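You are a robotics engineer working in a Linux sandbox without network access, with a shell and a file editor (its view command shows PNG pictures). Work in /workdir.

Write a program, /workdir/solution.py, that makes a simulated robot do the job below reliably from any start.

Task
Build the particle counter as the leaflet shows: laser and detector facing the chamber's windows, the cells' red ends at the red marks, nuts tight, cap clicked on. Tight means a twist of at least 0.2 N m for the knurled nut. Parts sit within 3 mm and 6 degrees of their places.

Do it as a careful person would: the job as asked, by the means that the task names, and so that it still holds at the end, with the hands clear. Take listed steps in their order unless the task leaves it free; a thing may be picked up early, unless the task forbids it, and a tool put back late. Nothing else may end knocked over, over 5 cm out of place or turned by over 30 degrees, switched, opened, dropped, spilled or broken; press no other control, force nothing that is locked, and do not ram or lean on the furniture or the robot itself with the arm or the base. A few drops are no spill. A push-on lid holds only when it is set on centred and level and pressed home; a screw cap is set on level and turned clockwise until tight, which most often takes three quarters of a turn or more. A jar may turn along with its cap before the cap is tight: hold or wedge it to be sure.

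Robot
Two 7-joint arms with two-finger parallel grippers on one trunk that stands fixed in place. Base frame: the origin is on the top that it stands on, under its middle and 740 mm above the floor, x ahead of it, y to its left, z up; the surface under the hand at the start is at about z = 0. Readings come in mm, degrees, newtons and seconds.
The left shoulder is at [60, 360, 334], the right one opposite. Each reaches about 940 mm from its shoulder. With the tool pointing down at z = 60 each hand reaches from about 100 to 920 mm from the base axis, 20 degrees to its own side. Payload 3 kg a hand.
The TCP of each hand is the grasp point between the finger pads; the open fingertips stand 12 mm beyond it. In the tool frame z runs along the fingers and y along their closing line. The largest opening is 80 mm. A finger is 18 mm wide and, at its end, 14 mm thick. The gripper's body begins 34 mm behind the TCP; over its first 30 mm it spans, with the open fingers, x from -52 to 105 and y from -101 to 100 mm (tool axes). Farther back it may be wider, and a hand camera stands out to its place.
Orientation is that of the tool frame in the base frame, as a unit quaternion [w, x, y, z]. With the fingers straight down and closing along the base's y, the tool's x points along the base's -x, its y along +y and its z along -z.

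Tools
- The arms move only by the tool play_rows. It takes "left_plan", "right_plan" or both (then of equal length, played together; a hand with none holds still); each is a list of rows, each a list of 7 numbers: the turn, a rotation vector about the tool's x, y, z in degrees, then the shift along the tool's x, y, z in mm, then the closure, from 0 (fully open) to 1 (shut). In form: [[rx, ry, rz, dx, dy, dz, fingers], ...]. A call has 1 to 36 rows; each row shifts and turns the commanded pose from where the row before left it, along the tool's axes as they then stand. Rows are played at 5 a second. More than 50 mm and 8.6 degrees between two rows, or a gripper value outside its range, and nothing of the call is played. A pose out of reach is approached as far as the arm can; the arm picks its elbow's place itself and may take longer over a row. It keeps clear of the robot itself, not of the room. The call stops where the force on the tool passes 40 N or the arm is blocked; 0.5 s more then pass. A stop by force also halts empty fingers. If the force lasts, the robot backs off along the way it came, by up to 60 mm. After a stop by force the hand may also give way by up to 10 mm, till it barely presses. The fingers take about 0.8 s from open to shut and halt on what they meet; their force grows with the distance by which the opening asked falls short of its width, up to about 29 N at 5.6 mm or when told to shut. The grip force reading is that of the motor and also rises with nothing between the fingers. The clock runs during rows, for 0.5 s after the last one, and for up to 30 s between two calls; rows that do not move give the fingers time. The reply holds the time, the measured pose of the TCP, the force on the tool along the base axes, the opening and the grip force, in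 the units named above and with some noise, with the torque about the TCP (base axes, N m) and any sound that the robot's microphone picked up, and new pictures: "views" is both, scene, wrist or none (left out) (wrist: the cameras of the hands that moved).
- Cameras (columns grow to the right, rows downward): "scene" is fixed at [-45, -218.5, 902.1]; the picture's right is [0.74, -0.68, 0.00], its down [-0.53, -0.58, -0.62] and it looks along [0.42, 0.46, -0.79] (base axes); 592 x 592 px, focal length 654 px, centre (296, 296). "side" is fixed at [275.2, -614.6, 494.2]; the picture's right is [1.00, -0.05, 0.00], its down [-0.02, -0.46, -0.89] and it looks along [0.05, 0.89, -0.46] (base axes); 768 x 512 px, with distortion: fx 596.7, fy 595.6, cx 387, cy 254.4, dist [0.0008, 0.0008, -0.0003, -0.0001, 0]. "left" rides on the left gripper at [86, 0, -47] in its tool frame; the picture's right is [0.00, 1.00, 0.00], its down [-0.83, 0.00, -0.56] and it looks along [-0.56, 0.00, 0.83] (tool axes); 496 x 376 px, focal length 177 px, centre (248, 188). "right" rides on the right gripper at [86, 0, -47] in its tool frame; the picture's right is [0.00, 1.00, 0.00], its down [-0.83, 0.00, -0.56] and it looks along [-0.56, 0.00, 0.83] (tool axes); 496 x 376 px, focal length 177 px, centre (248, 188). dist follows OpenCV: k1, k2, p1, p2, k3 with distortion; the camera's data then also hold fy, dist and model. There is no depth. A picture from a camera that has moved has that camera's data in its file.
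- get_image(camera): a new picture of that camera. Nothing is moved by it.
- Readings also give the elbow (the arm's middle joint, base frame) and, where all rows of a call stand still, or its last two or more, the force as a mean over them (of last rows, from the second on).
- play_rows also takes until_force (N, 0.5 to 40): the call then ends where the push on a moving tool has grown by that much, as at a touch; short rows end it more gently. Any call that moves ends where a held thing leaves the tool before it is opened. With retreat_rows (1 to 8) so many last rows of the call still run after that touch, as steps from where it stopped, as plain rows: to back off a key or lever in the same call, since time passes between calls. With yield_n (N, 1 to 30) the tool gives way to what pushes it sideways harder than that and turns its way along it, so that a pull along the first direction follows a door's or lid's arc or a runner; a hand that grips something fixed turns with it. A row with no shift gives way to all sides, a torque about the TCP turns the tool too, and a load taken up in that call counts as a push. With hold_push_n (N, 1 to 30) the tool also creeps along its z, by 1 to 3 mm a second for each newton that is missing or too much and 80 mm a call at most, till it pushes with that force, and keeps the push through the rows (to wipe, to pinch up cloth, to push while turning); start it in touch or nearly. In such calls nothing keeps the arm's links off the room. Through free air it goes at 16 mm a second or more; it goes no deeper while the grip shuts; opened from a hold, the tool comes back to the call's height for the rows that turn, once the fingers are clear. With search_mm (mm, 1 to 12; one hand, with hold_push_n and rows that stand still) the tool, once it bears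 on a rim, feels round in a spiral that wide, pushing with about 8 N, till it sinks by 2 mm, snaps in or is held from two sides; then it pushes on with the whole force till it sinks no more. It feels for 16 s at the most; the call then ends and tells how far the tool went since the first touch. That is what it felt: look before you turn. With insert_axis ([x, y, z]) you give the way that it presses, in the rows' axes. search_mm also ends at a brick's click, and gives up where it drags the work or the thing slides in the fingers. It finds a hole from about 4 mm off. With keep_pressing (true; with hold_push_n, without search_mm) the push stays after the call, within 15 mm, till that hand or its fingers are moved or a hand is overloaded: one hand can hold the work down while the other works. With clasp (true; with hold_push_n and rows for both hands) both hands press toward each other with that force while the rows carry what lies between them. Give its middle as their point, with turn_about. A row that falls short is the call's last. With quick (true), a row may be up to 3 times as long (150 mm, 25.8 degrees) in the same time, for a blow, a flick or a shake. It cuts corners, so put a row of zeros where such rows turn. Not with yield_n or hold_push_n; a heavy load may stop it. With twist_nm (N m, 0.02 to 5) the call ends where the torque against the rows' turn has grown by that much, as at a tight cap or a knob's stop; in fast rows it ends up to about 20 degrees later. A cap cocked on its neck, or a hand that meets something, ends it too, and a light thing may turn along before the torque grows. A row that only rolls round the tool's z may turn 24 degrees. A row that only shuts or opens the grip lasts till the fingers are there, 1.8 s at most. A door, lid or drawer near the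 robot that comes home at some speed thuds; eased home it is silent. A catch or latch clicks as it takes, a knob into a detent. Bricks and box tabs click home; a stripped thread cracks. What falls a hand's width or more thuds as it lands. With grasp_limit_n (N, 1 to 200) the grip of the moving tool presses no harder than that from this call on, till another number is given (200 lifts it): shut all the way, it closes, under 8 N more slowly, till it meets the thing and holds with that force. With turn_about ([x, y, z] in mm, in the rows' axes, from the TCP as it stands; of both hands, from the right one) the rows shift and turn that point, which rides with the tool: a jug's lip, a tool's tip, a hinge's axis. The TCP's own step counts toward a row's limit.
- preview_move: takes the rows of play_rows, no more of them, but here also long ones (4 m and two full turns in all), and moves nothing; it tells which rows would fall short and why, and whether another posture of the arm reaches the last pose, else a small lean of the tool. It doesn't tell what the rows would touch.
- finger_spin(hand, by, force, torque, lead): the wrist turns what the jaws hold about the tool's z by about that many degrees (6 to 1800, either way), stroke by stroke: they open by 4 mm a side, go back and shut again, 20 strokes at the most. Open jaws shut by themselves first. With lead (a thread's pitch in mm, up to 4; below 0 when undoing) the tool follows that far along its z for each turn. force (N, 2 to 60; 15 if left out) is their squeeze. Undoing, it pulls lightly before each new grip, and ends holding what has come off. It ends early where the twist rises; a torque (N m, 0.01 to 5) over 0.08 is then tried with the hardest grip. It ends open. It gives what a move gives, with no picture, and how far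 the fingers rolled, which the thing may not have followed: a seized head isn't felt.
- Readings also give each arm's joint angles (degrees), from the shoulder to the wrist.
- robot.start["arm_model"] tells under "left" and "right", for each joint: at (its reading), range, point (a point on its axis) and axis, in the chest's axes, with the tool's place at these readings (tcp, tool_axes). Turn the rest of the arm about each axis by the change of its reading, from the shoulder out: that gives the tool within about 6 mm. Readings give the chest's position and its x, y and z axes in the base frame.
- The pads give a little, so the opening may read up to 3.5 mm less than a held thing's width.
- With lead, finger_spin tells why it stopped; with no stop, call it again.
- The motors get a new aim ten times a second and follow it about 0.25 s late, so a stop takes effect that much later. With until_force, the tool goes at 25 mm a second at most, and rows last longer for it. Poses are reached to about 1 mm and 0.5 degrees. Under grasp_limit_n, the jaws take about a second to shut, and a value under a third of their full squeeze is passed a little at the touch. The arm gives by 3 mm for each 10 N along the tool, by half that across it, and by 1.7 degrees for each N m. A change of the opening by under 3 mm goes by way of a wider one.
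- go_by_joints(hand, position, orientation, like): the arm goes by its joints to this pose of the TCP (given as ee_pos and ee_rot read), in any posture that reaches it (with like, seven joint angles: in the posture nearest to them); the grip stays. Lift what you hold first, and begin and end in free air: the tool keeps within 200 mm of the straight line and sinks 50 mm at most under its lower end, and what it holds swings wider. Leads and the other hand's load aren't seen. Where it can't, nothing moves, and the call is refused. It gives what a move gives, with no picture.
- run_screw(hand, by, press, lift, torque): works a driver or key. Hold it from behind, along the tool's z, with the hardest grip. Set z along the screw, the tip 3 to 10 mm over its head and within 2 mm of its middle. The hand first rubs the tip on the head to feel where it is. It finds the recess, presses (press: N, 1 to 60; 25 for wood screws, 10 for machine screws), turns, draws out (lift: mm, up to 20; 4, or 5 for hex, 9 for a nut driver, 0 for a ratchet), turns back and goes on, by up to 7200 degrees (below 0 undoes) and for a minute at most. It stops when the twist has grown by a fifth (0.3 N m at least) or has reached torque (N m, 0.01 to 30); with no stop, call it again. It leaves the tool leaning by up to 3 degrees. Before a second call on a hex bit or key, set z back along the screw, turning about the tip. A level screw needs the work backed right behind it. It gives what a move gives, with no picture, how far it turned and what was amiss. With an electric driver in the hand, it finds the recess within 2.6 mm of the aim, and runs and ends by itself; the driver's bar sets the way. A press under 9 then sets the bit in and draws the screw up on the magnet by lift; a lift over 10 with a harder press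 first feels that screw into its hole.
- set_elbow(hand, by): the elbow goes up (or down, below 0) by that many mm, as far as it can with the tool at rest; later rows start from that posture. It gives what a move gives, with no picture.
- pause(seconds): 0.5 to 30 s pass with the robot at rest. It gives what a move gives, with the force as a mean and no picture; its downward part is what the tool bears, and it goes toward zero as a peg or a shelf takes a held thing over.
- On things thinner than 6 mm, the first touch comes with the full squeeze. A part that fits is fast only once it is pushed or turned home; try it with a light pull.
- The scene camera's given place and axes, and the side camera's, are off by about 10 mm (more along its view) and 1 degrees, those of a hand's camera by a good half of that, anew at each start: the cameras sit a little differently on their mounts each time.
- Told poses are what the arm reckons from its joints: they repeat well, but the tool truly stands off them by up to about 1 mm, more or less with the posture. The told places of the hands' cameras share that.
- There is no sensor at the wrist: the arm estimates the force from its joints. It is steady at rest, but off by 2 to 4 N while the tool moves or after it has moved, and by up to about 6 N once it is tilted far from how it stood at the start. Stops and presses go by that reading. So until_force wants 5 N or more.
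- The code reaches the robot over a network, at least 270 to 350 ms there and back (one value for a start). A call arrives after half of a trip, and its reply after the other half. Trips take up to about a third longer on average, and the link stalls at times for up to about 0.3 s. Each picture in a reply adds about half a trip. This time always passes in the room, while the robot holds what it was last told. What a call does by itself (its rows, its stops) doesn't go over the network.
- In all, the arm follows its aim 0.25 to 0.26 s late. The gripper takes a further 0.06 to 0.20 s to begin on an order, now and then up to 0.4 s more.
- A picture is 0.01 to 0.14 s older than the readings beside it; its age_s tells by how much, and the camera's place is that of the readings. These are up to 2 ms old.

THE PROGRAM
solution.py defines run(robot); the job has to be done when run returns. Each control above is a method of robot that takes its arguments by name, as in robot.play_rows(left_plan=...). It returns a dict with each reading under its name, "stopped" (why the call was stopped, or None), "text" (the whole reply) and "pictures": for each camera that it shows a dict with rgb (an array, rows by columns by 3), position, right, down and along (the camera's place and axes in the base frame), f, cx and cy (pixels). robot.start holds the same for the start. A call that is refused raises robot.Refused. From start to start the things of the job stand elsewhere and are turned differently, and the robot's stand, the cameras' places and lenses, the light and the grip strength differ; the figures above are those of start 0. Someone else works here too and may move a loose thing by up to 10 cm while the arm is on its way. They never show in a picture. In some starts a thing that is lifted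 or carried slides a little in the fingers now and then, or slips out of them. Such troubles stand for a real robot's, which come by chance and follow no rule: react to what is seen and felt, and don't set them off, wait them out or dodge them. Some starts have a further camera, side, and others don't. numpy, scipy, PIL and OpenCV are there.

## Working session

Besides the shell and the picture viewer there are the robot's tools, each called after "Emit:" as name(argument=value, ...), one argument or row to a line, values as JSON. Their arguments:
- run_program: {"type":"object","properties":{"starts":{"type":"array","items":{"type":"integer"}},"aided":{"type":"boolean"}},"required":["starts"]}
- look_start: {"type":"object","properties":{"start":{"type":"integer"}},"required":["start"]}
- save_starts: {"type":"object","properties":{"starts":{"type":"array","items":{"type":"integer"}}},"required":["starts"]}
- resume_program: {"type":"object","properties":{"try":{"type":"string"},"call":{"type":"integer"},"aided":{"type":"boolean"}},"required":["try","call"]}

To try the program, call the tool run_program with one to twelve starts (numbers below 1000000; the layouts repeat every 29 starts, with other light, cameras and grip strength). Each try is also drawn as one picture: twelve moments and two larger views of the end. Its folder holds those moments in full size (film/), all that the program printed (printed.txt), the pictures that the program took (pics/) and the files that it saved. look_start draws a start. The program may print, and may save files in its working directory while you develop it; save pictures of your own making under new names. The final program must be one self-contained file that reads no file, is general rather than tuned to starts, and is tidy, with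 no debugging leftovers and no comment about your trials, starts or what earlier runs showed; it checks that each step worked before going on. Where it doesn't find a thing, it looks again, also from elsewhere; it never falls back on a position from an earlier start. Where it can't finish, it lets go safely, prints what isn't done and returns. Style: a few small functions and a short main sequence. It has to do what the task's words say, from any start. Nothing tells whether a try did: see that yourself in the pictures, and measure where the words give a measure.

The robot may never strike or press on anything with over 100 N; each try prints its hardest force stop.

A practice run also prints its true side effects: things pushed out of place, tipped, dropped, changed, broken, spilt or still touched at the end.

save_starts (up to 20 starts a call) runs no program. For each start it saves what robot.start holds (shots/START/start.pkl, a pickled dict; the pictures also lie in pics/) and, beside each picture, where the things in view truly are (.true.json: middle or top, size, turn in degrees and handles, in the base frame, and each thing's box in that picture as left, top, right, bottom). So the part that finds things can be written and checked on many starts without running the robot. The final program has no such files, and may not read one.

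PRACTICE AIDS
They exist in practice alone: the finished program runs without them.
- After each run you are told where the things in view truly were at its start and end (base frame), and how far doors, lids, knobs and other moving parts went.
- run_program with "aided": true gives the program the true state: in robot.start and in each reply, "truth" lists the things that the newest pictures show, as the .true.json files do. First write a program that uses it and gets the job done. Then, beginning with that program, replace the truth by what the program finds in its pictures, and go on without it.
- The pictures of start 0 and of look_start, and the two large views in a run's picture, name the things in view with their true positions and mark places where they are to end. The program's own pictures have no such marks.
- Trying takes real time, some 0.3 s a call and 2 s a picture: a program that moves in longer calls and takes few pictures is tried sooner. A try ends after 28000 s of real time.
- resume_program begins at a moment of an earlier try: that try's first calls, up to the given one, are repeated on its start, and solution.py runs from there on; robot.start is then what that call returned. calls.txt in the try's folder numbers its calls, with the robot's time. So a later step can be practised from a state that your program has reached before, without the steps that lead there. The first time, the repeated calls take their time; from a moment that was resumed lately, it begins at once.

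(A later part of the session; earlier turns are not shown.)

View /workdir/runs/020_start9/film.png

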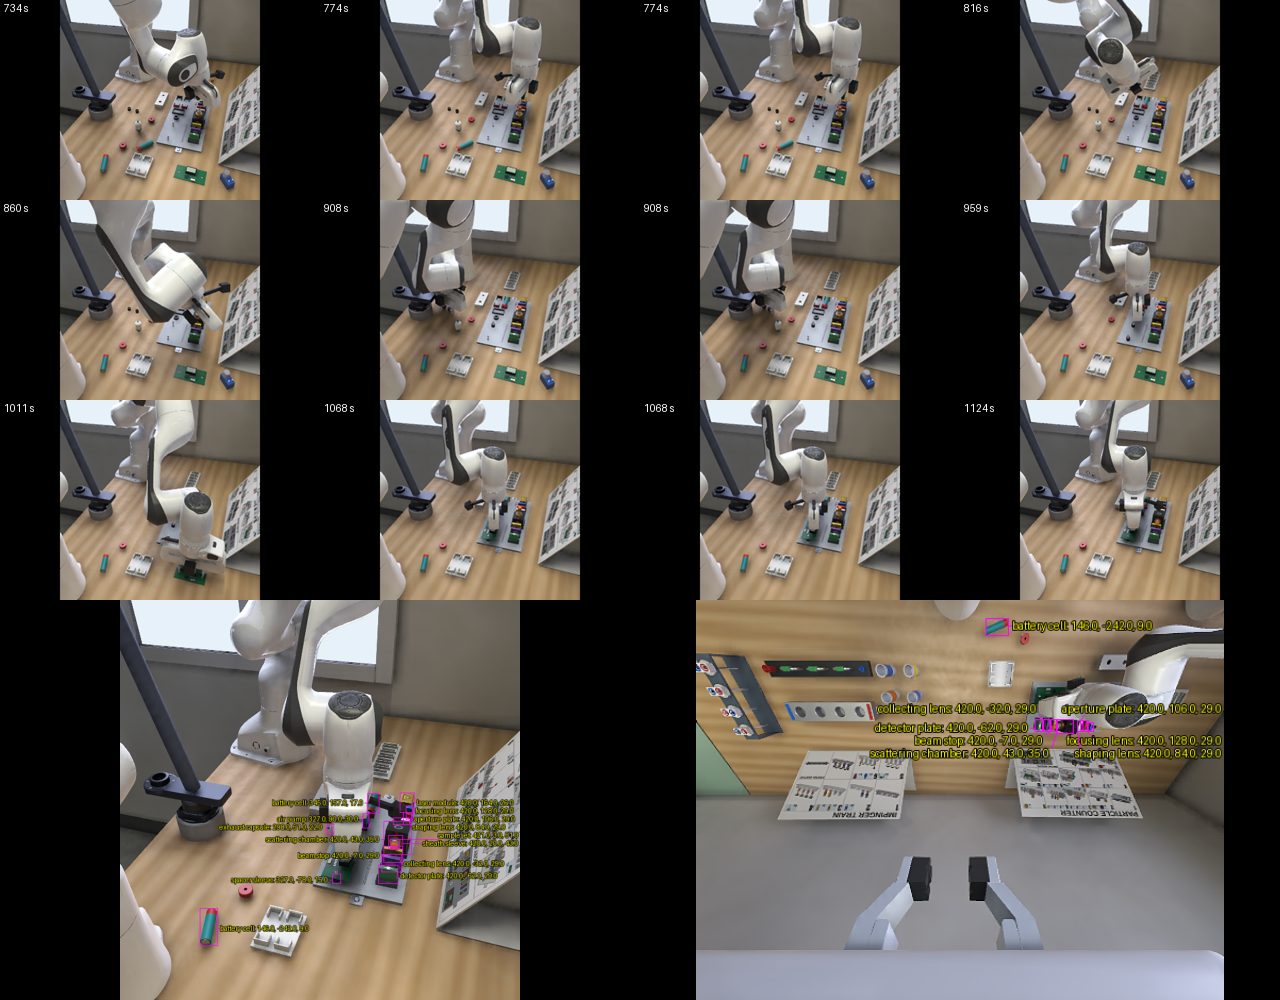

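```bash
cd /workdir; ls; wc -l src/*.py dev/*.py; cat mk.sh; ls runs
```

```text
__pycache__
dev
mk.sh
pics
runs
shots
solution.py
src
start0
v
    90 src/a_geo.py
    32 src/b00_colours.py
   140 src/b05_shapes.py
   114 src/b1_kit.py
   136 src/c0_view.py
   211 src/c1_find.py
   166 src/d_arm.py
   148 src/e_plan.py
   111 src/f0_grip.py
   159 src/g0_survey.py
   226 src/h_do.py
    48 dev/ba.py
    19 dev/chk.py
     9 dev/crop.py
    24 dev/cv.py
    15 dev/geo.py
    10 dev/kin.py
    86 dev/lib.py
    45 dev/lib0.py
    54 dev/logger.py
    61 dev/m_parts.py
    32 dev/m_plate.py
    14 dev/main1.py
    16 dev/main2.py
    63 dev/main_close.py
     5 dev/main_survey.py
     8 dev/mos.py
    72 dev/off.py
    18 dev/ortho.py
    45 dev/refine.py
    15 dev/sheet.py
    14 dev/show.py
    11 dev/t1.py
     7 dev/t10.py
     9 dev/t11.py
     3 dev/t12.py
    10 dev/t13.py
     8 dev/t14.py
    12 dev/t15.py
    17 dev/t16.py
    25 dev/t2.py
    23 dev/t3.py
    13 dev/t4.py
    18 dev/t5.py
    12 dev/t6.py
    17 dev/t7.py
     7 dev/t8.py
    13 dev/t9.py
    13 dev/t_cal.py
    15 dev/tr.py
  2439 total
#!/bin/sh
cd /workdir; cat src/[a-k]*.py "$@" > solution.py; python -m py_compile solution.py && wc -l solution.py
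003_start0
004_start19
005_start13
006_start4
007_start20
007_start24
007_start28
007_start3
007_start8
007_start9
008_start3
009_start20
009_start24
009_start28
009_start8
009_start9
010_start9
011_start13
011_start3
012_start1
012_start10
012_start17
012_start28
012_start8
013_start9
014_start9
015_start9
016_start0
016_start13
016_start9
017_start9
018_start13
018_start2
018_start5
018_start9
019_start9
020_start9
```

```bash
cd /workdir; cat src/a_geo.py src/b00_colours.py src/b05_shapes.py src/b1_kit.py
```

```text
"""Builds the particle counter of the leaflet.

Every thing is described by a few convex solids. The hand cameras find a thing by its colours and
fix its pose by its edges; grips and arm postures are chosen by their clearance from all that was seen.
Lengths are in mm, angles in degrees, poses are 4 x 4 matrices in the robot's base frame.
"""
import collections
import contextlib
import copy
import functools
import itertools

import cv2
import numpy as np
from scipy import ndimage
from scipy.spatial import cKDTree
from scipy.spatial.transform import Rotation
from scipy.special import ndtr


class Trouble(Exception):
    """A step did not work."""


class NoWay(Trouble):
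    """An arm cannot get to a pose."""


class Lost(Trouble):
    """A part is not where it was thought to be."""


# ---------------------------------------------------------------- poses

X, Y, Z = 0, 1, 2


def turn(axis, degrees):
    """Turn about a coordinate axis; an array of angles gives an array of poses."""
    angle = np.radians(np.asarray(degrees, float))
    i, j = (axis + 1) % 3, (axis + 2) % 3
    pose = np.zeros(angle.shape + (4, 4))
    pose[..., axis, axis] = pose[..., 3, 3] = 1
    pose[..., i, i] = pose[..., j, j] = np.cos(angle)
    pose[..., j, i], pose[..., i, j] = np.sin(angle), -np.sin(angle)
    return pose


def shift(x=0.0, y=0.0, z=0.0):
    pose = np.eye(4)
    pose[:3, 3] = x, y, z
    return pose


def motion(step):
    """Pose from a shift and a rotation vector."""
    pose = shift(*step[:3])
    pose[:3, :3] = cv2.Rodrigues(np.radians(np.asarray(step[3:6], float)))[0]
    return pose


def step_of(pose):
    return np.r_[pose[:3, 3], Rotation.from_matrix(pose[:3, :3]).as_rotvec(degrees=True)]


def nudged(pose, step):
    """The pose, shifted along the outer axes and turned about its own origin."""
    return shift(*pose[:3, 3]) @ motion(step) @ shift(*-pose[:3, 3]) @ pose


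def gap(a, b):
    """Distance and angle between two poses."""
    step = step_of(inv(a) @ b)
    return norm(step[:3]), norm(step[3:])


def apply(pose, points):
    return points @ pose[:3, :3].T + pose[:3, 3]


def norm(vectors):
    return np.linalg.norm(vectors, axis=-1)


def unit(vectors):
    return vectors / np.maximum(norm(vectors), 1e-9)[..., None]


inv = np.linalg.inv
DOWN = turn(Y, 180)
# ---------------------------------------------------------------- colours
# A tint is (red against blue, green against both, brightness against the table's), in logarithms.
# Each material has a usual tint, a spread of its saturation and a spread of its brightness.

COLOURS = {
    "wood": (0.36, 0.045, 0, 0.05, 0.13), "grey": (0, 0, 0.1, 0.04, 0.16), "white": (0.07, 0.008, 0.08, 0.07, 0.17),
    "dark": (0.15, 0.015, -0.55, 0.18, 0.16), "red": (0.75, -0.33, -0.22, 0.25, 0.2),
    "orange": (0.95, 0.07, -0.15, 0.25, 0.17), "gold": (0.8, 0.2, -0.15, 0.2, 0.18),
    "yellow": (0.75, 0.3, -0.1, 0.25, 0.18), "green": (-0.1, 0.4, -0.25, 0.17, 0.2),
    "teal": (-0.55, 0.31, -0.18, 0.22, 0.17), "blue": (-0.5, -0.07, -0.25, 0.2, 0.17),
    "purple": (-0.12, -0.33, -0.25, 0.13, 0.17), "metal": (0.1, 0.008, 0.03, 0.11, 0.17), "any": (0, 0, 0, 1, 1),
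}
COLOUR_NAMES = list(COLOURS)
WOOD, GREY, DARK, METAL, ANY = (COLOUR_NAMES.index(name) for name in ("wood", "grey", "dark", "metal", "any"))
TINTS, SATURATION_SPREAD, BRIGHTNESS_SPREAD = np.split(np.float32(list(COLOURS.values())), [3, 4], 1)
HUES = np.float32(unit(TINTS[:, :2] + (1e-3, 1e-4)))
SPREADS = np.c_[SATURATION_SPREAD, 0.02 + 0.09 * norm(TINTS[:, :2] - (0.2, 0)), BRIGHTNESS_SPREAD].astype(np.float32)
SPREADS[COLOUR_NAMES.index("green"), 1] = 0.13


def tint(rgb):
    return np.log(rgb + 6) @ np.float32([[0.7, -0.4, 0.15], [0, 0.8, 0.15], [-0.7, -0.4, 0.15]])


def strangeness(tints, colours):
    """Minus the log likelihood that the materials show these tints."""
    a, b, light = np.moveaxis(tints - TINTS[colours], -1, 0)
    (cos, sin), spread = np.moveaxis(HUES[colours], -1, 0), np.moveaxis(SPREADS[colours], -1, 0)
    distance = ((a * cos + b * sin) / spread[0]) ** 2 + ((b * cos - a * sin) / spread[1]) ** 2 + (light / spread[2]) ** 2
    return 3.5 * np.log1p(distance / 4) + np.log(SPREADS.prod(1) / 1e-3)[colours]


# ---------------------------------------------------------------- shapes

FACETS = 24


def block(colour, x, y, z):
    """A box; each extent is a range, or a width about zero."""
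    (x0, x1), (y0, y1) = (e if np.ndim(e) else (-e / 2, e / 2) for e in (x, y))
    return np.array([[(x0, y0, h), (x1, y0, h), (x1, y1, h), (x0, y1, h)] for h in z], float), colour


def rod(colour, width, z):
    """A round bar along z; two widths make a cone."""
    angle = np.arange(FACETS) * 2 * np.pi / FACETS
    return np.array([np.c_[np.cos(angle) * w / 2, np.sin(angle) * w / 2, np.full(FACETS, h)]
                     for w, h in zip(np.resize(width, 2), z)]), colour


def placed(pose, *solids):
    return [(apply(pose, rings), colour) for rings, colour in solids]


def wall(colour, length, inner, z, thickness=2.5, bevel=2.2):
    """A wall along x whose inner face, at y = inner, leans back toward the top."""
    rings, _ = block(colour, length, (inner, inner + thickness), z)
    rings[1, :2, Y] += bevel
    return rings, colour


def socket(colour, x, y, z, thickness=2.5, bevel=2.2):
    """Four walls round an opening."""
    return [solid for k, (a, b) in enumerate([(x, y), (y, x)] * 2)
            for solid in placed(turn(Z, 90 * k), wall(colour, a + 2 * thickness, b / 2, z, thickness, bevel))]


class Shape:
    """Convex solids, with their planes and with points along their edges and on their skin."""

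    def __init__(self, solids, spacing=1.5, symmetries=np.eye(4)[None], clues=()):
        self.symmetries = symmetries
        planes, edges, patches = [], [], []
        for number, ((low, high), _) in enumerate(solids):
            low2, high2 = np.roll(low, -1, 0), np.roll(high, -1, 0)
            sides = unit(np.cross(low2 - low, high - low))
            up = np.tile(unit(high.mean(0) - low.mean(0)), (len(low), 1))
            normals, anchors = np.vstack([sides, -up[0], up[0]]), np.vstack([low, low[0], high[0]])
            planes.append(np.resize(np.c_[normals, -(normals * anchors).sum(1)], (FACETS + 2, 4)))
            edges += [np.stack(e, 1) for e in ((low, low2, sides, -up), (high, high2, sides, up),
                                               (low, high, sides, np.roll(sides, 1, 0)))]
            for a, b, c, normal in ((low, low2, high, sides), (high, low2, high2, sides),
                                    (low, low2, 0 * low + low.mean(0), -up), (high, high2, 0 * low + high.mean(0), up)):
                patches.append(np.c_[a, b, c, normal, np.full(len(low), number)])
        self.planes = np.array(planes)
        self.colours = np.array([COLOUR_NAMES.index(colour) for _, colour in solids])
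        self.balls = np.array([[*r.mean((0, 1)), norm(r - r.mean((0, 1))).max()] for r, _ in solids])
        self.corners = np.vstack([rings.reshape(-1, 3) for rings, _ in solids])
        self.starts = np.cumsum([rings.size // 3 for rings, _ in solids])[:-1]
        self.middle = (self.corners.min(0) + self.corners.max(0)) / 2
        self.radius = norm(self.corners - self.middle).max()
        self.sample_edges(np.vstack(edges), spacing)
        self.sample_skin(np.vstack(patches), spacing)
        self.points = np.vstack([self.edge_points, self.skin])
        self.clues = [(COLOUR_NAMES[np.bincount(self.skin_colours).argmax()], self.middle, self.radius), *clues]

    def sample_edges(self, edges, spacing):
        counts = (norm(edges[:, 1] - edges[:, 0]) / spacing).round().astype(int)
        start, end, *faces = np.repeat(edges, counts, 0).transpose(1, 0, 2)
        share = np.concatenate([(np.arange(n) + 0.5) / n for n in counts if n])
        points = start + (end - start) * share[:, None]
        free = self.depth_of(points) < 0.05
        self.edge_points, self.edge_ways = points[free], unit(end - start)[free]
        self.edge_faces = np.array(faces)[:, free]

    def sample_skin(self, patches, spacing):
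        a, b, c = patches[:, :3], patches[:, 3:6], patches[:, 6:9]
        area = np.cumsum(norm(np.cross(b - a, c - a)) / 2)
        k = np.searchsorted(area, np.arange(0, area[-1], 4 * spacing ** 2))
        weights = np.random.default_rng(0).dirichlet((1, 1, 1), len(k))
        points, normals = (np.stack([a[k], b[k], c[k]], 1) * weights[..., None]).sum(1), patches[k, 9:12]
        free = np.random.default_rng(0).permutation(np.flatnonzero(self.depth_of(points + 0.02 * normals) < 0))
        self.skin, self.skin_normals = points[free], normals[free]
        self.skin_colours = self.colours[patches[k, 12].astype(int)][free]

    def nearest(self, pose, like):
        """Of the poses that look like the first, the one that is turned most like the second."""
        return pose @ self.symmetries[(self.symmetries[:, :3, :3] * (inv(pose) @ like)[:3, :3]).sum((1, 2)).argmax()]

    def angle_between(self, a, b):
        """The least turn that makes one pose look like the other."""
        return gap(self.nearest(a, b), b)[1]

    def resting(self, pose, level):
        """The pose, lowered or raised till the shape touches that level."""
        return shift(z=level - apply(pose, self.corners)[:, Z].min()) @ pose

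    def depth_of(self, points):
        """How deep the points lie inside."""
        return np.max([-(points @ p[:, :3].T + p[:, 3]).max(1) for p in self.planes], 0)

    def hits(self, origin, rays):
        """Ray numbers, distances, solids and normals of all meetings with the unit rays."""
        offsets = self.balls[:, :3] - origin
        ray, solid = np.nonzero((offsets ** 2).sum(1) - (rays @ offsets.T) ** 2 < self.balls[:, 3] ** 2)
        slope = np.einsum("npk,nk->np", self.planes[solid, :, :3], rays[ray])
        reach = -(self.planes @ np.r_[origin, 1])[solid] / np.where(slope == 0, 1e-12, slope)
        entries = np.where(slope < 0, reach, -1e9)
        entry = entries.max(1)
        met = (entry > 0) & (entry < np.where(slope >= 0, reach, 1e9).min(1))
        return ray[met], entry[met], solid[met], self.planes[solid, entries.argmax(1), :3][met]


class Thing:
    """A shape at a pose; its score tells how well the pictures bore that out."""

    def __init__(self, shape, pose):
        self.shape, self.pose, self.score = shape, pose, 1.0

    @property
    def middle(self):
        return apply(self.pose, self.shape.middle)


def cast(things, origin, rays):
    """Distance, owner, colour and normal of what each ray meets first; owner -1 is the table."""
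    with np.errstate(divide="ignore"):
        depth = np.where(rays[:, Z] < 0, -origin[Z] / rays[:, Z], 1e5)
    owner, colour, normal = np.full(len(rays), -1), np.full(len(rays), WOOD), np.tile([0, 0, 1.0], (len(rays), 1))
    for number, thing in enumerate(things):
        offset, turned = thing.middle - origin, thing.pose[:3, :3]
        near = np.flatnonzero(offset @ offset - (rays @ offset) ** 2 < thing.shape.radius ** 2)
        if len(near):
            ray, distance, solid, facing = thing.shape.hits((origin - thing.pose[:3, 3]) @ turned, rays[near] @ turned)
            order = np.argsort(-distance)
            order = order[distance[order] < depth[near[ray[order]]]]
            k = near[ray[order]]
            depth[k], owner[k] = distance[order], number
            colour[k], normal[k] = thing.shape.colours[solid[order]], facing[order] @ turned.T
    return depth, owner, colour, normal


# ---------------------------------------------------------------- the kit
# The base plate's axes are about the robot's: x away from it, y to its left. Each part is
# described as it sits in the finished counter, with its origin under its middle.

DECK = 8
SEATS = {
    "chamber": (49, -11, DECK), "laser": (49, 118, DECK),
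    "white lens": (49, 34, DECK), "red lens": (49, 56, DECK), "blue lens": (49, 78, DECK),
    "green lens": (49, -112, DECK), "purple lens": (49, -82, DECK), "yellow lens": (49, -56, DECK),
    "sleeve": (49, -11, 42.5), "jet": (49, -11, 52), "cap": (49, -11, 80),
    "cell 1": (-26, 107, DECK), "cell 2": (-62, 107, DECK),
    "spacer 1": (-44, -52, DECK), "spacer 2": (-44, -128, DECK),
    "capsule": (-44, -2, DECK), "pump": (-44, 40, DECK), "board": (-44, -90, 22),
    "nut 1": (-44, -52, 23.6), "nut 2": (-44, -128, 23.6),
}
RACK_PLACES = {colour + " lens": shift(0, 67.5 - 27 * k, 10)
               for k, colour in enumerate(["yellow", "blue", "green", "red", "purple", "white"])}
ALONG_Y = turn(X, -90)


def mark(colour, width, z):
    """A round spot or hole on a level face."""
    return rod(colour, width, (z, z + 0.1))


def cell_holder(colour, floor):
    end = [wall(colour, 24.5, 33.5, (floor, 21)), *placed(turn(Z, 90), wall(colour, (19, 36), 9.7, (floor, 21))),
           *placed(turn(Z, -90), wall(colour, (-36, -19), 9.7, (floor, 21)))]
    return end + placed(turn(Z, 180), *end)


def base_plate():
    def at(name, *solids):
        return placed(shift(*SEATS[name][:2]), *solids)

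    solids = [block("grey", 167.6, 299.5, (0, DECK))]
    for name, x, y, top in [("laser", 27, 37.3, 17.8), ("chamber", 45, 45, 17.8), ("pump", 45, 25, 16.5),
                            *[(lens, 35.2, 9.2, 20.2) for lens in RACK_PLACES]]:
        solids += at(name, *socket("dark", x, y, (DECK, top)))
    solids += at("capsule", rod("dark", 21.5, (DECK, 19.5)), mark("any", 11, 19.5))
    for k in "12":
        solids += at("cell " + k, *cell_holder("dark", DECK), block("red", 24.5, (-37.3, -36), (DECK, 22.3)))
        solids += at("spacer " + k, rod("metal", 5.8, (DECK, 35)))
    return solids + [block("metal", 24, y, (0, 3)) for y in ((150, 174), (-174, -150))]


def lens(colour):
    solids = [block(colour, 34, 8, (0, 42))]
    if colour != "green":
        return solids + placed(shift(z=24) @ ALONG_Y, rod("any", 21, (-4.1, 4.1)))
    return solids + [block("any", 12, 8, (42, 42.1)),
                     *placed(shift(z=24) @ ALONG_Y, rod("gold", 15.7, (4, 4.1)), rod("dark", 9.8, (4.1, 4.2)))]


def leaning(solid, top):
    """The block, with its top face moved to that range of x."""
    solid[0][1, :, X] = *top, *top[::-1]
    return solid


def leaflet(colour):
    return [leaning(block(colour, (0, 185), 420, (0, 268)), (137, 141))]


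SLAB, PLATE, LEAFLET = Shape(base_plate()[:1], 4), Shape(base_plate(), 3), Shape(leaflet("white"), 5)
BENCH_END, BENCH_BACK = 560, 400
NEXT_KIT = Shape([block("any", (-150, -30), (-655, -532), (0, 115)), block("any", (-150, 50), (-900, -690), (0, 110)),
                  *placed(shift(160, -825), *leaflet("any"))], 8)
ARM_FOOT = Shape([block("any", (-150, 35), 184, (0, 26)), rod("any", (150, 120), (0, 140)), block("any", (-130, 0), 130, (0, 110)),
                  rod("any", 120, (140, 390)), *placed(shift(y=-35), rod("any", 116, (200, 390)))], 6)
POST = Shape([rod("any", 98, (0, 60)), rod("any", 50, (60, 90)), block("any", (-60, 58), 54, (85, 110)),
              leaning(block("any", (-35, 25), 60, (110, 900)), (-200, -110))], 5)
STAND = Shape([block("white", 38, 100, (0, 22)), *placed(shift(y=25), mark("any", 11, 22)),
               *placed(shift(y=-25), mark("any", 11, 22))], 3)
TRAY = Shape([block("white", 72, 90, (2, 7)), block("white", 50, 70, (0, 2)), *placed(shift(18), *cell_holder("white", 7)),
              *placed(shift(-18), *cell_holder("white", 7))], 3)
EMPTY_RACK = [block("white", 56, 170, (2, 10)), block("white", 40, 150, (0, 2))] + [
    solid for place in RACK_PLACES.values()
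    for solid in placed(shift(y=place[Y, 3]), *socket("white", 35.2, 9.2, (10, 21)))]
RACK = Shape(EMPTY_RACK, 3)
FULL_RACK = Shape(EMPTY_RACK[:2] + [solid for name, place in RACK_PLACES.items()
                                    for solid in placed(place, *lens(name.split()[0]))], 3,
                  clues=[(colour, RACK_PLACES[colour + " lens"][:3, 3] + (0, 0, 36), 20) for colour in ("blue", "green", "red")])
ROUND, HALF = turn(Z, np.arange(360)), turn(Z, [0, 180])
SYMMETRIES = {"sleeve": ROUND, "jet": ROUND, "cap": ROUND, "capsule": ROUND, "nut": ROUND, "chamber": HALF,
              "spacer": np.vstack([ROUND, shift(z=14) @ turn(X, 180) @ ROUND]),
              "cell": shift(z=9) @ turn(Y, np.arange(360)) @ shift(z=-9),
              **{name: HALF for name in RACK_PLACES if name != "green lens"}}
CLUES = {"jet": [("dark", (0, 0, 40), 7)], "capsule": [("teal", (0, 0, 53), 7)]}
SHAPES = {name: Shape(solids, 1.5, SYMMETRIES.get(name, HALF[:1]), CLUES.get(name, ())) for name, solids in {
    "chamber": [block("dark", 44, 44, (0, 46)), block("red", 4.4, (11, 22), (46, 46.1)),
                block("red", 4.4, (-22, -11), (46, 46.1)),
                *placed(shift(z=24) @ ALONG_Y, rod("gold", 18, (-22.2, 22.2)), rod("dark", 11.5, (-22.3, 22.3)))],
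    "laser": [block("gold", 25.6, 35.6, (0, 36)), *placed(shift(z=24) @ ALONG_Y, rod("dark", 13, (-26, -17.8)))],
    **{name: lens(name.split()[0]) for name in RACK_PLACES},
    "sleeve": [rod("gold", 17.4, (0, 11.5)), rod("gold", 26, (11.5, 22.8)), mark("dark", 8.8, 22.8)],
    "jet": [rod("metal", 7, (0, 13.5)), rod("metal", 15.6, (13.5, 25.3)), rod("metal", 7.9, (25.3, 38)),
            rod("metal", (7.9, 5.5), (38, 40)), mark("dark", 4.2, 40)],
    "cap": [rod("orange", 13.8, (0, 14))],
    "cell": placed(shift(z=9) @ ALONG_Y, rod("red", 17.8, (-32, -21)), rod("teal", 17.8, (-21, 32)),
                   mark("metal", 14, 32)),
    "spacer": [rod("dark", 14.8, (0, 14))],
    "capsule": [rod("teal", 8, (0, 12)), rod("teal", 25, (12, 17.3)), rod("white", 24.3, (17.3, 43.7)),
                rod("white", (24.3, 5.6), (43.7, 49)), rod("teal", 5.6, (49, 55))],
    "pump": [block("blue", 43.7, 23.7, (0, 25.8)), *placed(shift(9.2), rod("metal", 20.8, (25.8, 43.8))),
             *placed(shift(-13.8, 6), rod("metal", 4, (25.8, 34))), *placed(shift(-13.8, -6), rod("metal", 4, (25.8, 34)))],
    "board": [block("green", 53.6, 101, (0, 1.5)), block("dark", (-1.7, 19.7), 33.8, (1.5, 11.8)),
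              block("metal", (0.3, 17.7), 29.9, (11.8, 11.9)), block("any", (-21, -9), (4, 16), (1.5, 3)),
              block("metal", (-23, -17), (-19, -5), (1.5, 6.5)), block("any", (-12, -6), (-20, 0), (1.5, 2.5)),
              *placed(shift(y=38), mark("wood", 6.8, 1.5)), *placed(shift(y=-38), mark("wood", 6.8, 1.5))],
    "nut": [rod("red", 16.2, (0, 6)), rod("red", 26.7, (6, 14.1)), mark("dark", 6, 14.1)],
}.items()}
```

```bash
cd /workdir; cat src/c0_view.py src/c1_find.py
```

```text
# ---------------------------------------------------------------- pictures

class View:
    """A picture of a hand camera, with its colours referred to the table's wood."""

    def __init__(self, arm, picture):
        self.arm, self.told = arm, camera_pose(picture)
        self.focal, self.centre = picture["f"], np.array([picture["cx"], picture["cy"]]) - 0.5
        self.rgb = cv2.GaussianBlur(np.float32(picture["rgb"]), (0, 0), 0.5)
        self.size = np.array(self.rgb.shape[1::-1])
        self.tool, self.opening = arm.pose, arm.opening
        self.tints = against_wood(tint(self.rgb))

    @property
    def pose(self):
        return shift(*self.arm.told_offset) @ self.told @ self.arm.correction

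    def pixels(self, points, pose=None):
        pose = self.pose if pose is None else pose
        seen = (points - pose[:3, 3]) @ pose[:3, :3]
        return seen[..., :2] / np.maximum(seen[..., 2:], 1e-3) * self.focal + self.centre

    def rays(self, pixels):
        return unit(np.c_[(pixels - self.centre) / self.focal, np.ones(len(pixels))]) @ self.pose[:3, :3].T

    def inside(self, pixels, margin=2):
        return ((pixels > margin) & (pixels < self.size - 1 - margin)).all(-1)

    def hand(self):
        return Thing(hand_shape(round(self.opening)), self.pose @ inv(self.arm.mount))

    def cast(self, things, pixels):
        return cast([*things, self.hand()], self.pose[:3, 3], self.rays(pixels))

    def expect(self, things):
        """Notes for each pixel how tall the known thing in it is, and how badly that thing explains its tint."""
        self.colours, self.tops = np.full(self.size[::-1], WOOD, np.uint8), np.zeros(self.size[::-1], np.float32)
        solids, pose = [], self.pose
        for thing in [*things, self.hand()]:
            points = apply(thing.pose, thing.shape.corners)
            ahead = (points - pose[:3, 3]) @ pose[:3, Z]
            table = np.c_[self.pixels(points).clip(-3000, 3000), points[:, Z], ahead]
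            solids += zip(np.split(table, thing.shape.starts), thing.shape.colours)
        for table, colour in sorted(solids, key=lambda solid: solid[0][:, 2].max()):
            if table[:, 3].max() > 0:
                hull = cv2.convexHull(np.int32(table[:, :2] * 16))
                cv2.fillConvexPoly(self.colours, hull, int(colour), shift=4)
                cv2.fillConvexPoly(self.tops, hull, 999 if colour == ANY and np.ptp(table[:, 2]) > 25
                                   else table[:, 2].max(), shift=4)
        self.unexplained = np.minimum(strangeness(self.tints, self.colours), 7)

    def evidence(self, points, colours):
        """How far the picture speaks for (1) or against (-1) these colours at the points; and which of them show."""
        pixels = self.pixels(points)
        column, row = np.moveaxis(np.int32(pixels.clip(0, self.size - 1) + 0.5), -1, 0)
        shows = self.inside(pixels) & (self.tops[row, column] < points[..., Z] + 8) & (colours != ANY)
        evidence = np.tanh((self.unexplained[row, column] - strangeness(self.tints[row, column], colours)) / 2)
        return np.where((colours == METAL) & (self.colours[row, column] == GREY), evidence.clip(0, 1), evidence), shows

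    def outline(self, thing, others):
        """The thing's edge points that show, their pixels, their normals and the change of tint across them."""
        shape, eye = thing.shape, apply(inv(thing.pose), self.pose[:3, 3])
        facing = (shape.edge_faces * (eye - shape.edge_points)).sum(-1) > 0
        sharp = (shape.edge_faces[0] * shape.edge_faces[1]).sum(-1) < 0.8
        pixels = self.pixels(apply(thing.pose, shape.edge_points))
        k = np.flatnonzero(((facing[0] != facing[1]) | facing[0] & sharp) & self.inside(pixels, 4))
        way = self.pixels(apply(thing.pose, shape.edge_points[k] + 0.1 * shape.edge_ways[k])) - pixels[k]
        normals = unit(way)[:, ::-1] * (1, -1)
        sides = np.vstack([pixels[k] - 0.4 * normals, pixels[k] + 0.4 * normals])
        depth, owner, colour, face = (a.reshape(2, len(k), *a.shape[1:]) for a in self.cast([thing, *others], sides))
        distance = norm(eye - shape.edge_points[k])
        covered = ((depth < distance * 0.975) & (owner != 0)).any(0) | (depth < distance * 0.975).all(0)
        plain = (colour[0] == colour[1]) & (((face[0] * face[1]).sum(-1) > 0.8) | (colour[0] == DARK))
        shows = (owner == 0).any(0) & ~covered & ~plain & (colour != ANY).any(0)
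        change = (TINTS[colour[1]] - TINTS[colour[0]]) * (colour < METAL).all(0)[:, None]
        return shape.edge_points[k][shows], pixels[k][shows], normals[shows], change[shows]

    def match(self, thing, others, reach):
        """For each edge point that shows: the point, its normal, where the picture has that edge, and how surely."""
        points, pixels, normals, change = self.outline(thing, others)
        steps = np.arange(-reach - 2, reach + 2.1, 0.5)
        line = pixels[:, None] + steps[:, None] * normals[:, None]
        along = 0.7 * normals[:, None, ::-1] * (1, -1)
        rgb, tints = (sample(image, line + along) + sample(image, line - along) for image in (self.rgb, self.tints))
        slope = norm(rgb[:, 5:-1] - rgb[:, 1:-5]) + norm(rgb[:, 4:-2] - rgb[:, 2:-4])
        before, here, after = slope[:, :-2], slope[:, 1:-1], slope[:, 2:]
        seen = (tints[:, 7:-1] - tints[:, 1:-7]) / 2
        wanted = np.maximum(norm(change), 1e-6)[:, None]
        trust = np.where(wanted > 0.2, (seen * change[:, None]).sum(-1) / wanted / np.minimum(0.7 * wanted, 0.4),
                         np.minimum(norm(seen) / 0.25, 0.6)).clip(0, 1)
        trust *= (here >= before) & (here > after)
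        best = np.arange(len(points)), (trust * np.sqrt(here) * np.exp(-(steps[4:-4] / reach) ** 2)).argmax(1)
        fine = (0.25 * (before - after) / np.minimum(before + after - 2 * here, -1e-6))[best].clip(-0.25, 0.25)
        return points, normals, pixels + (steps[4:-4][best[1]] + fine)[:, None] * normals, trust[best]


def against_wood(tints):
    """Takes the camera's colour cast and the broad shadows out, going by the table's wood."""
    coarse, wood = tints[::4, ::4], TINTS[WOOD, :2]
    for spread in (0.1, 0.06, 0.04, 0.04):
        weights = np.exp(-(norm(coarse[..., :2] - wood) / spread) ** 2 / 2) * (coarse[..., 0] > 0.18) + 1e-9
        wood = np.average(coarse[..., :2], (0, 1), weights)
    usual = np.average(coarse[..., 2], None, weights)
    near = [cv2.GaussianBlur(np.float32(image), (0, 0), 9) for image in (weights * (coarse[..., 2] - usual), weights)]
    tints[..., 2] -= usual + cv2.resize(near[0] / (near[1] + 0.1), tints.shape[1::-1])
    tints[..., :2] -= wood - TINTS[WOOD, :2]
    return tints


def sample(image, pixels):
    """The image between its pixels, for a table of pixels."""
    if not pixels.size:
        return np.zeros(pixels.shape[:-1] + image.shape[2:])
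    return cv2.remap(image, np.float32(pixels), None, cv2.INTER_LINEAR, borderMode=cv2.BORDER_REPLICATE)


@functools.lru_cache(None)
def hand_shape(opening):
    """What the hand may hide from its own camera."""
    return Shape([block("any", *zip(low, high)) for low, high in hand_boxes(opening)[:7] + [(-1,) * 3, (1,) * 3]], 20)


def settle(misses, start, spread, rounds=4):
    """Robust least squares: the values, held near zero by their spreads, that make the weighted misses small."""
    values = np.array(start, float)
    for _ in range(rounds):
        miss, weight = misses(values)
        if weight[weight > 0.1].sum() < 3:
            break
        slopes = np.transpose([(misses(values + step)[0] - miss) / 0.01 for step in 0.01 * np.eye(len(values))])
        weight = weight / (1 + (miss / max(0.3, 1.2 * np.median(np.abs(miss[weight > 0.1])))) ** 2)
        stiffness = slopes.T * weight @ slopes + np.diag(1 / np.square(spread))
        values -= np.linalg.solve(stiffness, slopes.T * weight @ miss + values / np.square(spread))
    return values


# ---------------------------------------------------------------- finding things

LEVEL = (5, 5, 0, 0, 0, 10)


def calibrate(arm, views, plate_pose):
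    """Finds how the camera truly sits on the hand, from views of the base plate; gives the plate's pose."""
    values = np.zeros(12)

    def placing(values):
        return motion(values[:6]), nudged(plate_pose, values[6:])

    def misses(values):
        correction, pose = placing(values)
        return joined((view.pixels(apply(pose, points), view.pose @ inv(arm.correction) @ correction), *found)
                      for view, (points, *found) in matches)

    for shape, reach in [(SLAB, 24), (SLAB, 16), (SLAB, 8), (SLAB, 4), (PLATE, 4), (PLATE, 2.5), (PLATE, 1.5)]:
        arm.correction, pose = placing(values)
        matches = [(view, view.match(Thing(shape, pose), [], reach)) for view in views]
        values = settle(misses, values, [6, 6, 12, 0.6, 0.6, 0.6, 30, 30, 0.3, 0.005, 0.005, 1])
    arm.correction, pose = placing(values)
    return pose


def joined(matches):
    """Misses across the edges, and their weights, from (pixels, normals, found pixels, trust) of several views."""
    pixels, normals, found, trust = map(np.concatenate, zip(*matches))
    return ((pixels - found) * normals).sum(1), trust


def find_plate(views):
    """The grey slab with wood all round it."""
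    x, y = np.meshgrid(np.arange(100, 700, 4.0), np.arange(-600, 800, 4.0))
    grey = seen = 0
    for view in views:
        pixels = view.pixels(np.stack([x, y, 0 * x + DECK], -1))
        shows = view.inside(pixels) & (pixels[..., 1] < 0.75 * view.size[1])
        grey, seen = grey + shows * (norm(sample(view.tints, pixels)[..., :2]) < 0.18), seen + shows
    grey = (grey + 0.005) / (seen + 0.01)
    inner, outer = ndimage.uniform_filter(grey, (75, 42)), ndimage.uniform_filter(grey, (87, 54))
    score = inner - (outer * 87 * 54 - inner * 75 * 42) / (87 * 54 - 75 * 42)
    k = np.argmax(score)
    return shift(x.flat[k], y.flat[k]), score.flat[k]


def fit(views, thing, others, spread, reaches=(4, 2.5, 1.5), axes=np.eye(4)):
    """Moves the thing till its edges lie on those of the pictures; spread says how freely, along and about the axes."""
    pivot = shift(*thing.middle - axes[:3, 3]) @ axes
    start, values = inv(pivot) @ thing.pose, np.zeros(6)

    def misses(values):
        pose = pivot @ motion(values) @ start
        return joined((view.pixels(apply(pose, points)), *found) for view, (points, *found) in matches)

    for reach in reaches if views else ():
        matches = [(view, view.match(thing, others, reach)) for view in views]
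        values = settle(misses, values, np.maximum(spread, 1e-3), 3)
        thing.pose = pivot @ motion(values) @ start


def support(views, thing, others):
    """How well the pictures bear the thing out in its colours and its edges, from 0 to 1."""
    colour, edges = [np.zeros(10)], [np.zeros(10)]
    for view in views:
        points = apply(thing.pose, thing.shape.skin[:300])
        depth, owner, colours, _ = view.cast([thing, *others], view.pixels(points))
        evidence, shows = view.evidence(points, colours)
        colour.append(evidence[shows & (owner == 0) & (depth > norm(points - view.pose[:3, 3]) - 1)])
        points, normals, found, trust = view.match(thing, others, 1.5)
        miss = ((view.pixels(apply(thing.pose, points)) - found) * normals).sum(1)
        edges.append(trust * np.exp(-miss ** 2))
    thing.support = np.concatenate(colour).mean(), np.concatenate(edges).mean()
    return 0.3 * np.concatenate(colour).mean() + 0.7 * np.concatenate(edges).mean()


def likeness(views, shape, poses, count=120):
    """A quick measure of how well the colours of the pictures suit the shape, for many poses."""
    turned = poses[:, :3, :3].transpose(0, 2, 1)
    points, normals = shape.skin[:count] @ turned + poses[:, None, :3, 3], shape.skin_normals[:count] @ turned
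    total = weights = np.zeros(len(poses))
    for view in views:
        evidence, shows = view.evidence(points, shape.skin_colours[:count])
        weight = shows * (normals * unit(view.pose[:3, 3] - points)).sum(-1).clip(0, 1)
        total, weights = total + (weight * evidence).sum(1), weights + weight.sum(1)
    return total / (weights + 10)


@functools.lru_cache(None)
def rests(shape, any_side):
    """The ways in which the shape can lie on the table, with its middle over the origin."""
    poses = []
    for side in [np.eye(4), *turn(X, [90, -90, 180]), *turn(Y, [90, -90])][:6 if any_side else 1]:
        for pose in turn(Z, np.arange(0, 360, 30 if shape.radius < 80 else 10)) @ shape.resting(side @ shift(*-shape.middle), 0):
            if all(shape.angle_between(pose, other) > 9 for other in poses):
                poses.append(pose)
    return np.array(poses)


def spots(views, colour, size, heights, area, count):
    """The places in the area where a patch of that colour and size shows best from all sides."""
    step = min(3.0, size / 3)
    x, y = np.meshgrid(*(np.arange(low, high, step) for low, high in area))
    best = -np.inf
    for height in heights:
        total = seen = 0
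        for view in views:
            evidence, shows = view.evidence(np.stack([x, y, 0 * x + height], -1), colour)
            weight = shows / (np.hypot(x - view.pose[X, 3], y - view.pose[Y, 3]) ** 2 + view.pose[Z, 3] ** 2)
            total, seen = total + evidence * weight, seen + weight
        core, around = (ndimage.gaussian_filter((total - 3e-6) / (seen + 6e-6), size / step / k) for k in (8, 1.5))
        best = np.maximum(best, core - around.clip(-0.3, 1))
    peaks = np.flatnonzero((best == ndimage.maximum_filter(best, int((size + 9) / step))) & (best > -0.2))
    return [(x.flat[k], y.flat[k]) for k in peaks[np.argsort(-best.flat[peaks])][:count]]


def climb(views, shape, poses, loose=False):
    """Lets the poses wander toward better likeness, dropping the worst; gives the rest with their scores."""
    random, stride = np.random.default_rng(0), min(2 + shape.radius / 6, 7)
    for scale in (1, 0.8, 0.6, 0.4, 0.3, 0.2, 0.15):
        steps = random.normal(size=(len(poses), max(4, 120 // len(poses)), 6)) * scale
        steps *= (stride, stride, 3 * loose, 10 * loose, 10 * loose, min(15, 500 / shape.radius))
        steps[:, 0] = 0
        middles = poses @ np.r_[shape.middle, 1]
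        tries = turn(X, steps[..., 3]) @ turn(Y, steps[..., 4]) @ turn(Z, steps[..., 5]) @ poses[:, None]
        tries[..., :3, 3] += (middles[:, None] - tries @ np.r_[shape.middle, 1])[..., :3] + steps[..., :3]
        scores = likeness(views, shape, tries.reshape(-1, 4, 4)).reshape(len(poses), -1)
        keep = np.argsort(-scores.max(1))[:max(4, len(poses) * 3 // 5)]
        poses, scores = tries[keep, scores.argmax(1)[keep]], scores.max(1)[keep]
    return list(zip(scores, poses))


def closest(views, point, count=6):
    """The nearest views in which the point is not hidden."""
    return sorted((view for view in views if view.evidence(np.asarray(point) + (0, 0, 15), WOOD)[1]),
                  key=lambda view: norm(view.pose[:3, 3] - point))[:count]


def overlap(thing, others):
    """How deep the thing reaches into the others."""
    points = apply(thing.pose, thing.shape.skin[:60])
    return max([other.shape.depth_of(apply(inv(other.pose), points)).max() for other in others
                if norm(other.middle - thing.middle) < other.shape.radius + thing.shape.radius], default=-99)


def fitted(views, shape, pose, others, spread=LEVEL):
    """A thing that is fitted to the pictures from that pose on, with its score."""
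    thing = Thing(shape, pose)
    fit(views, thing, others, spread)
    thing.score = support(views, thing, others) - 0.02 * np.clip(overlap(thing, others) - 1, 0, 12)
    return thing


def best_of(things):
    """The best supported thing; upright ones are likelier."""
    return max(things, key=lambda thing: thing.score + 0.03 * (thing.pose[Z, Z] > 0.9), default=None)


def polish(views, thing, others):
    """Tries whether the thing faces another way, or leans on something."""
    shape, pivot = thing.shape, shift(*apply(thing.pose, thing.shape.middle * (0, 0, 1)))
    turned = [pose for pose in pivot @ turn(Z, [90, 180, 270]) @ inv(pivot) @ thing.pose
              if shape.angle_between(pose, thing.pose) > 30]
    tries = [fitted(views, shape, pose, others) for pose in [thing.pose, *turned]]
    thing = max(tries, key=lambda thing: thing.score + 0.02 * (thing is tries[0]))
    if len(views) < 2 or shape not in SHAPES.values():
        return thing
    starts = [thing.pose, climb(views, shape, thing.pose[None], loose=True)[0][1]]
    leaning = best_of(fitted(views, shape, pose, others, (5, 5, 5, 10, 10, 10)) for pose in starts)
    differs = abs(leaning.middle[Z] - thing.middle[Z]) > 2 or norm(leaning.pose[Z, :3] - thing.pose[Z, :3]) > 0.12
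    return leaning if differs and leaning.score > thing.score + 0.04 else thing


def search(views, shape, others, area, any_side=True):
    """The likeliest places of the shape in the area, the best first; the views must expect the others."""
    things = []
    for number, (colour, point, size) in enumerate(shape.clues):
        ways = rests(shape, any_side and not number)
        clues = ways @ np.r_[point, 1]
        heights = {round(height / 4) * 4 + level for height in clues[:, Z] for level in (0, DECK)}
        for x, y in spots(views, COLOUR_NAMES.index(colour), size, heights, area, 4):
            near = closest(views, (x, y, 15))
            starts = np.array([shift(x - clue[X], y - clue[Y], level) @ way
                               for level in sorted({0, level_at(others, x, y)}) for way, clue in zip(ways, clues)])
            guesses = [pose for _, pose in climb(near, shape, starts)]
            poses = guesses[:1] + [pose for pose in guesses[1:] if pose[Z, Z] > 0.9 > guesses[0][Z, Z]][:1]
            things.append(best_of(fitted(near, shape, pose, others) for pose in poses + [*starts[-1:]] * (len(ways) == 1)))
    things.sort(key=lambda thing: -thing.score)
    return [polish(closest(views, thing.middle), thing, others) for thing in things[:1]] + things[1:]


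def level_at(things, x, y):
    """The height of the base plate or the tray, if one of them is at that place."""
    for thing in things:
        if thing.shape in (PLATE, TRAY):
            offset = np.abs(apply(inv(thing.pose), np.array([x, y, 0]))[:2])
            if (offset < thing.shape.corners[:8, :2].max(0) + 3).all():
                return thing.shape.corners[:8, Z].max()
    return 0


def find_leaflet(views, plate, others):
    """The white wedge behind the base plate."""
    for view in views:
        view.expect(others)
    found = []
    for x in range(110, 191, 16):
        poses = np.array([plate.pose @ shift(x, y) @ turn(Z, yaw) for y in range(-110, 111, 10) for yaw in (-6, 0, 6)])
        found.append(Thing(LEAFLET, poses[likeness(views, LEAFLET, poses, 2000).argmax()]))
        fit(views, found[-1], others, (10, 20, 0, 0, 0, 3), (10, 6, 4, 2))
    return max(found, key=lambda thing: support(views, thing, others))
```

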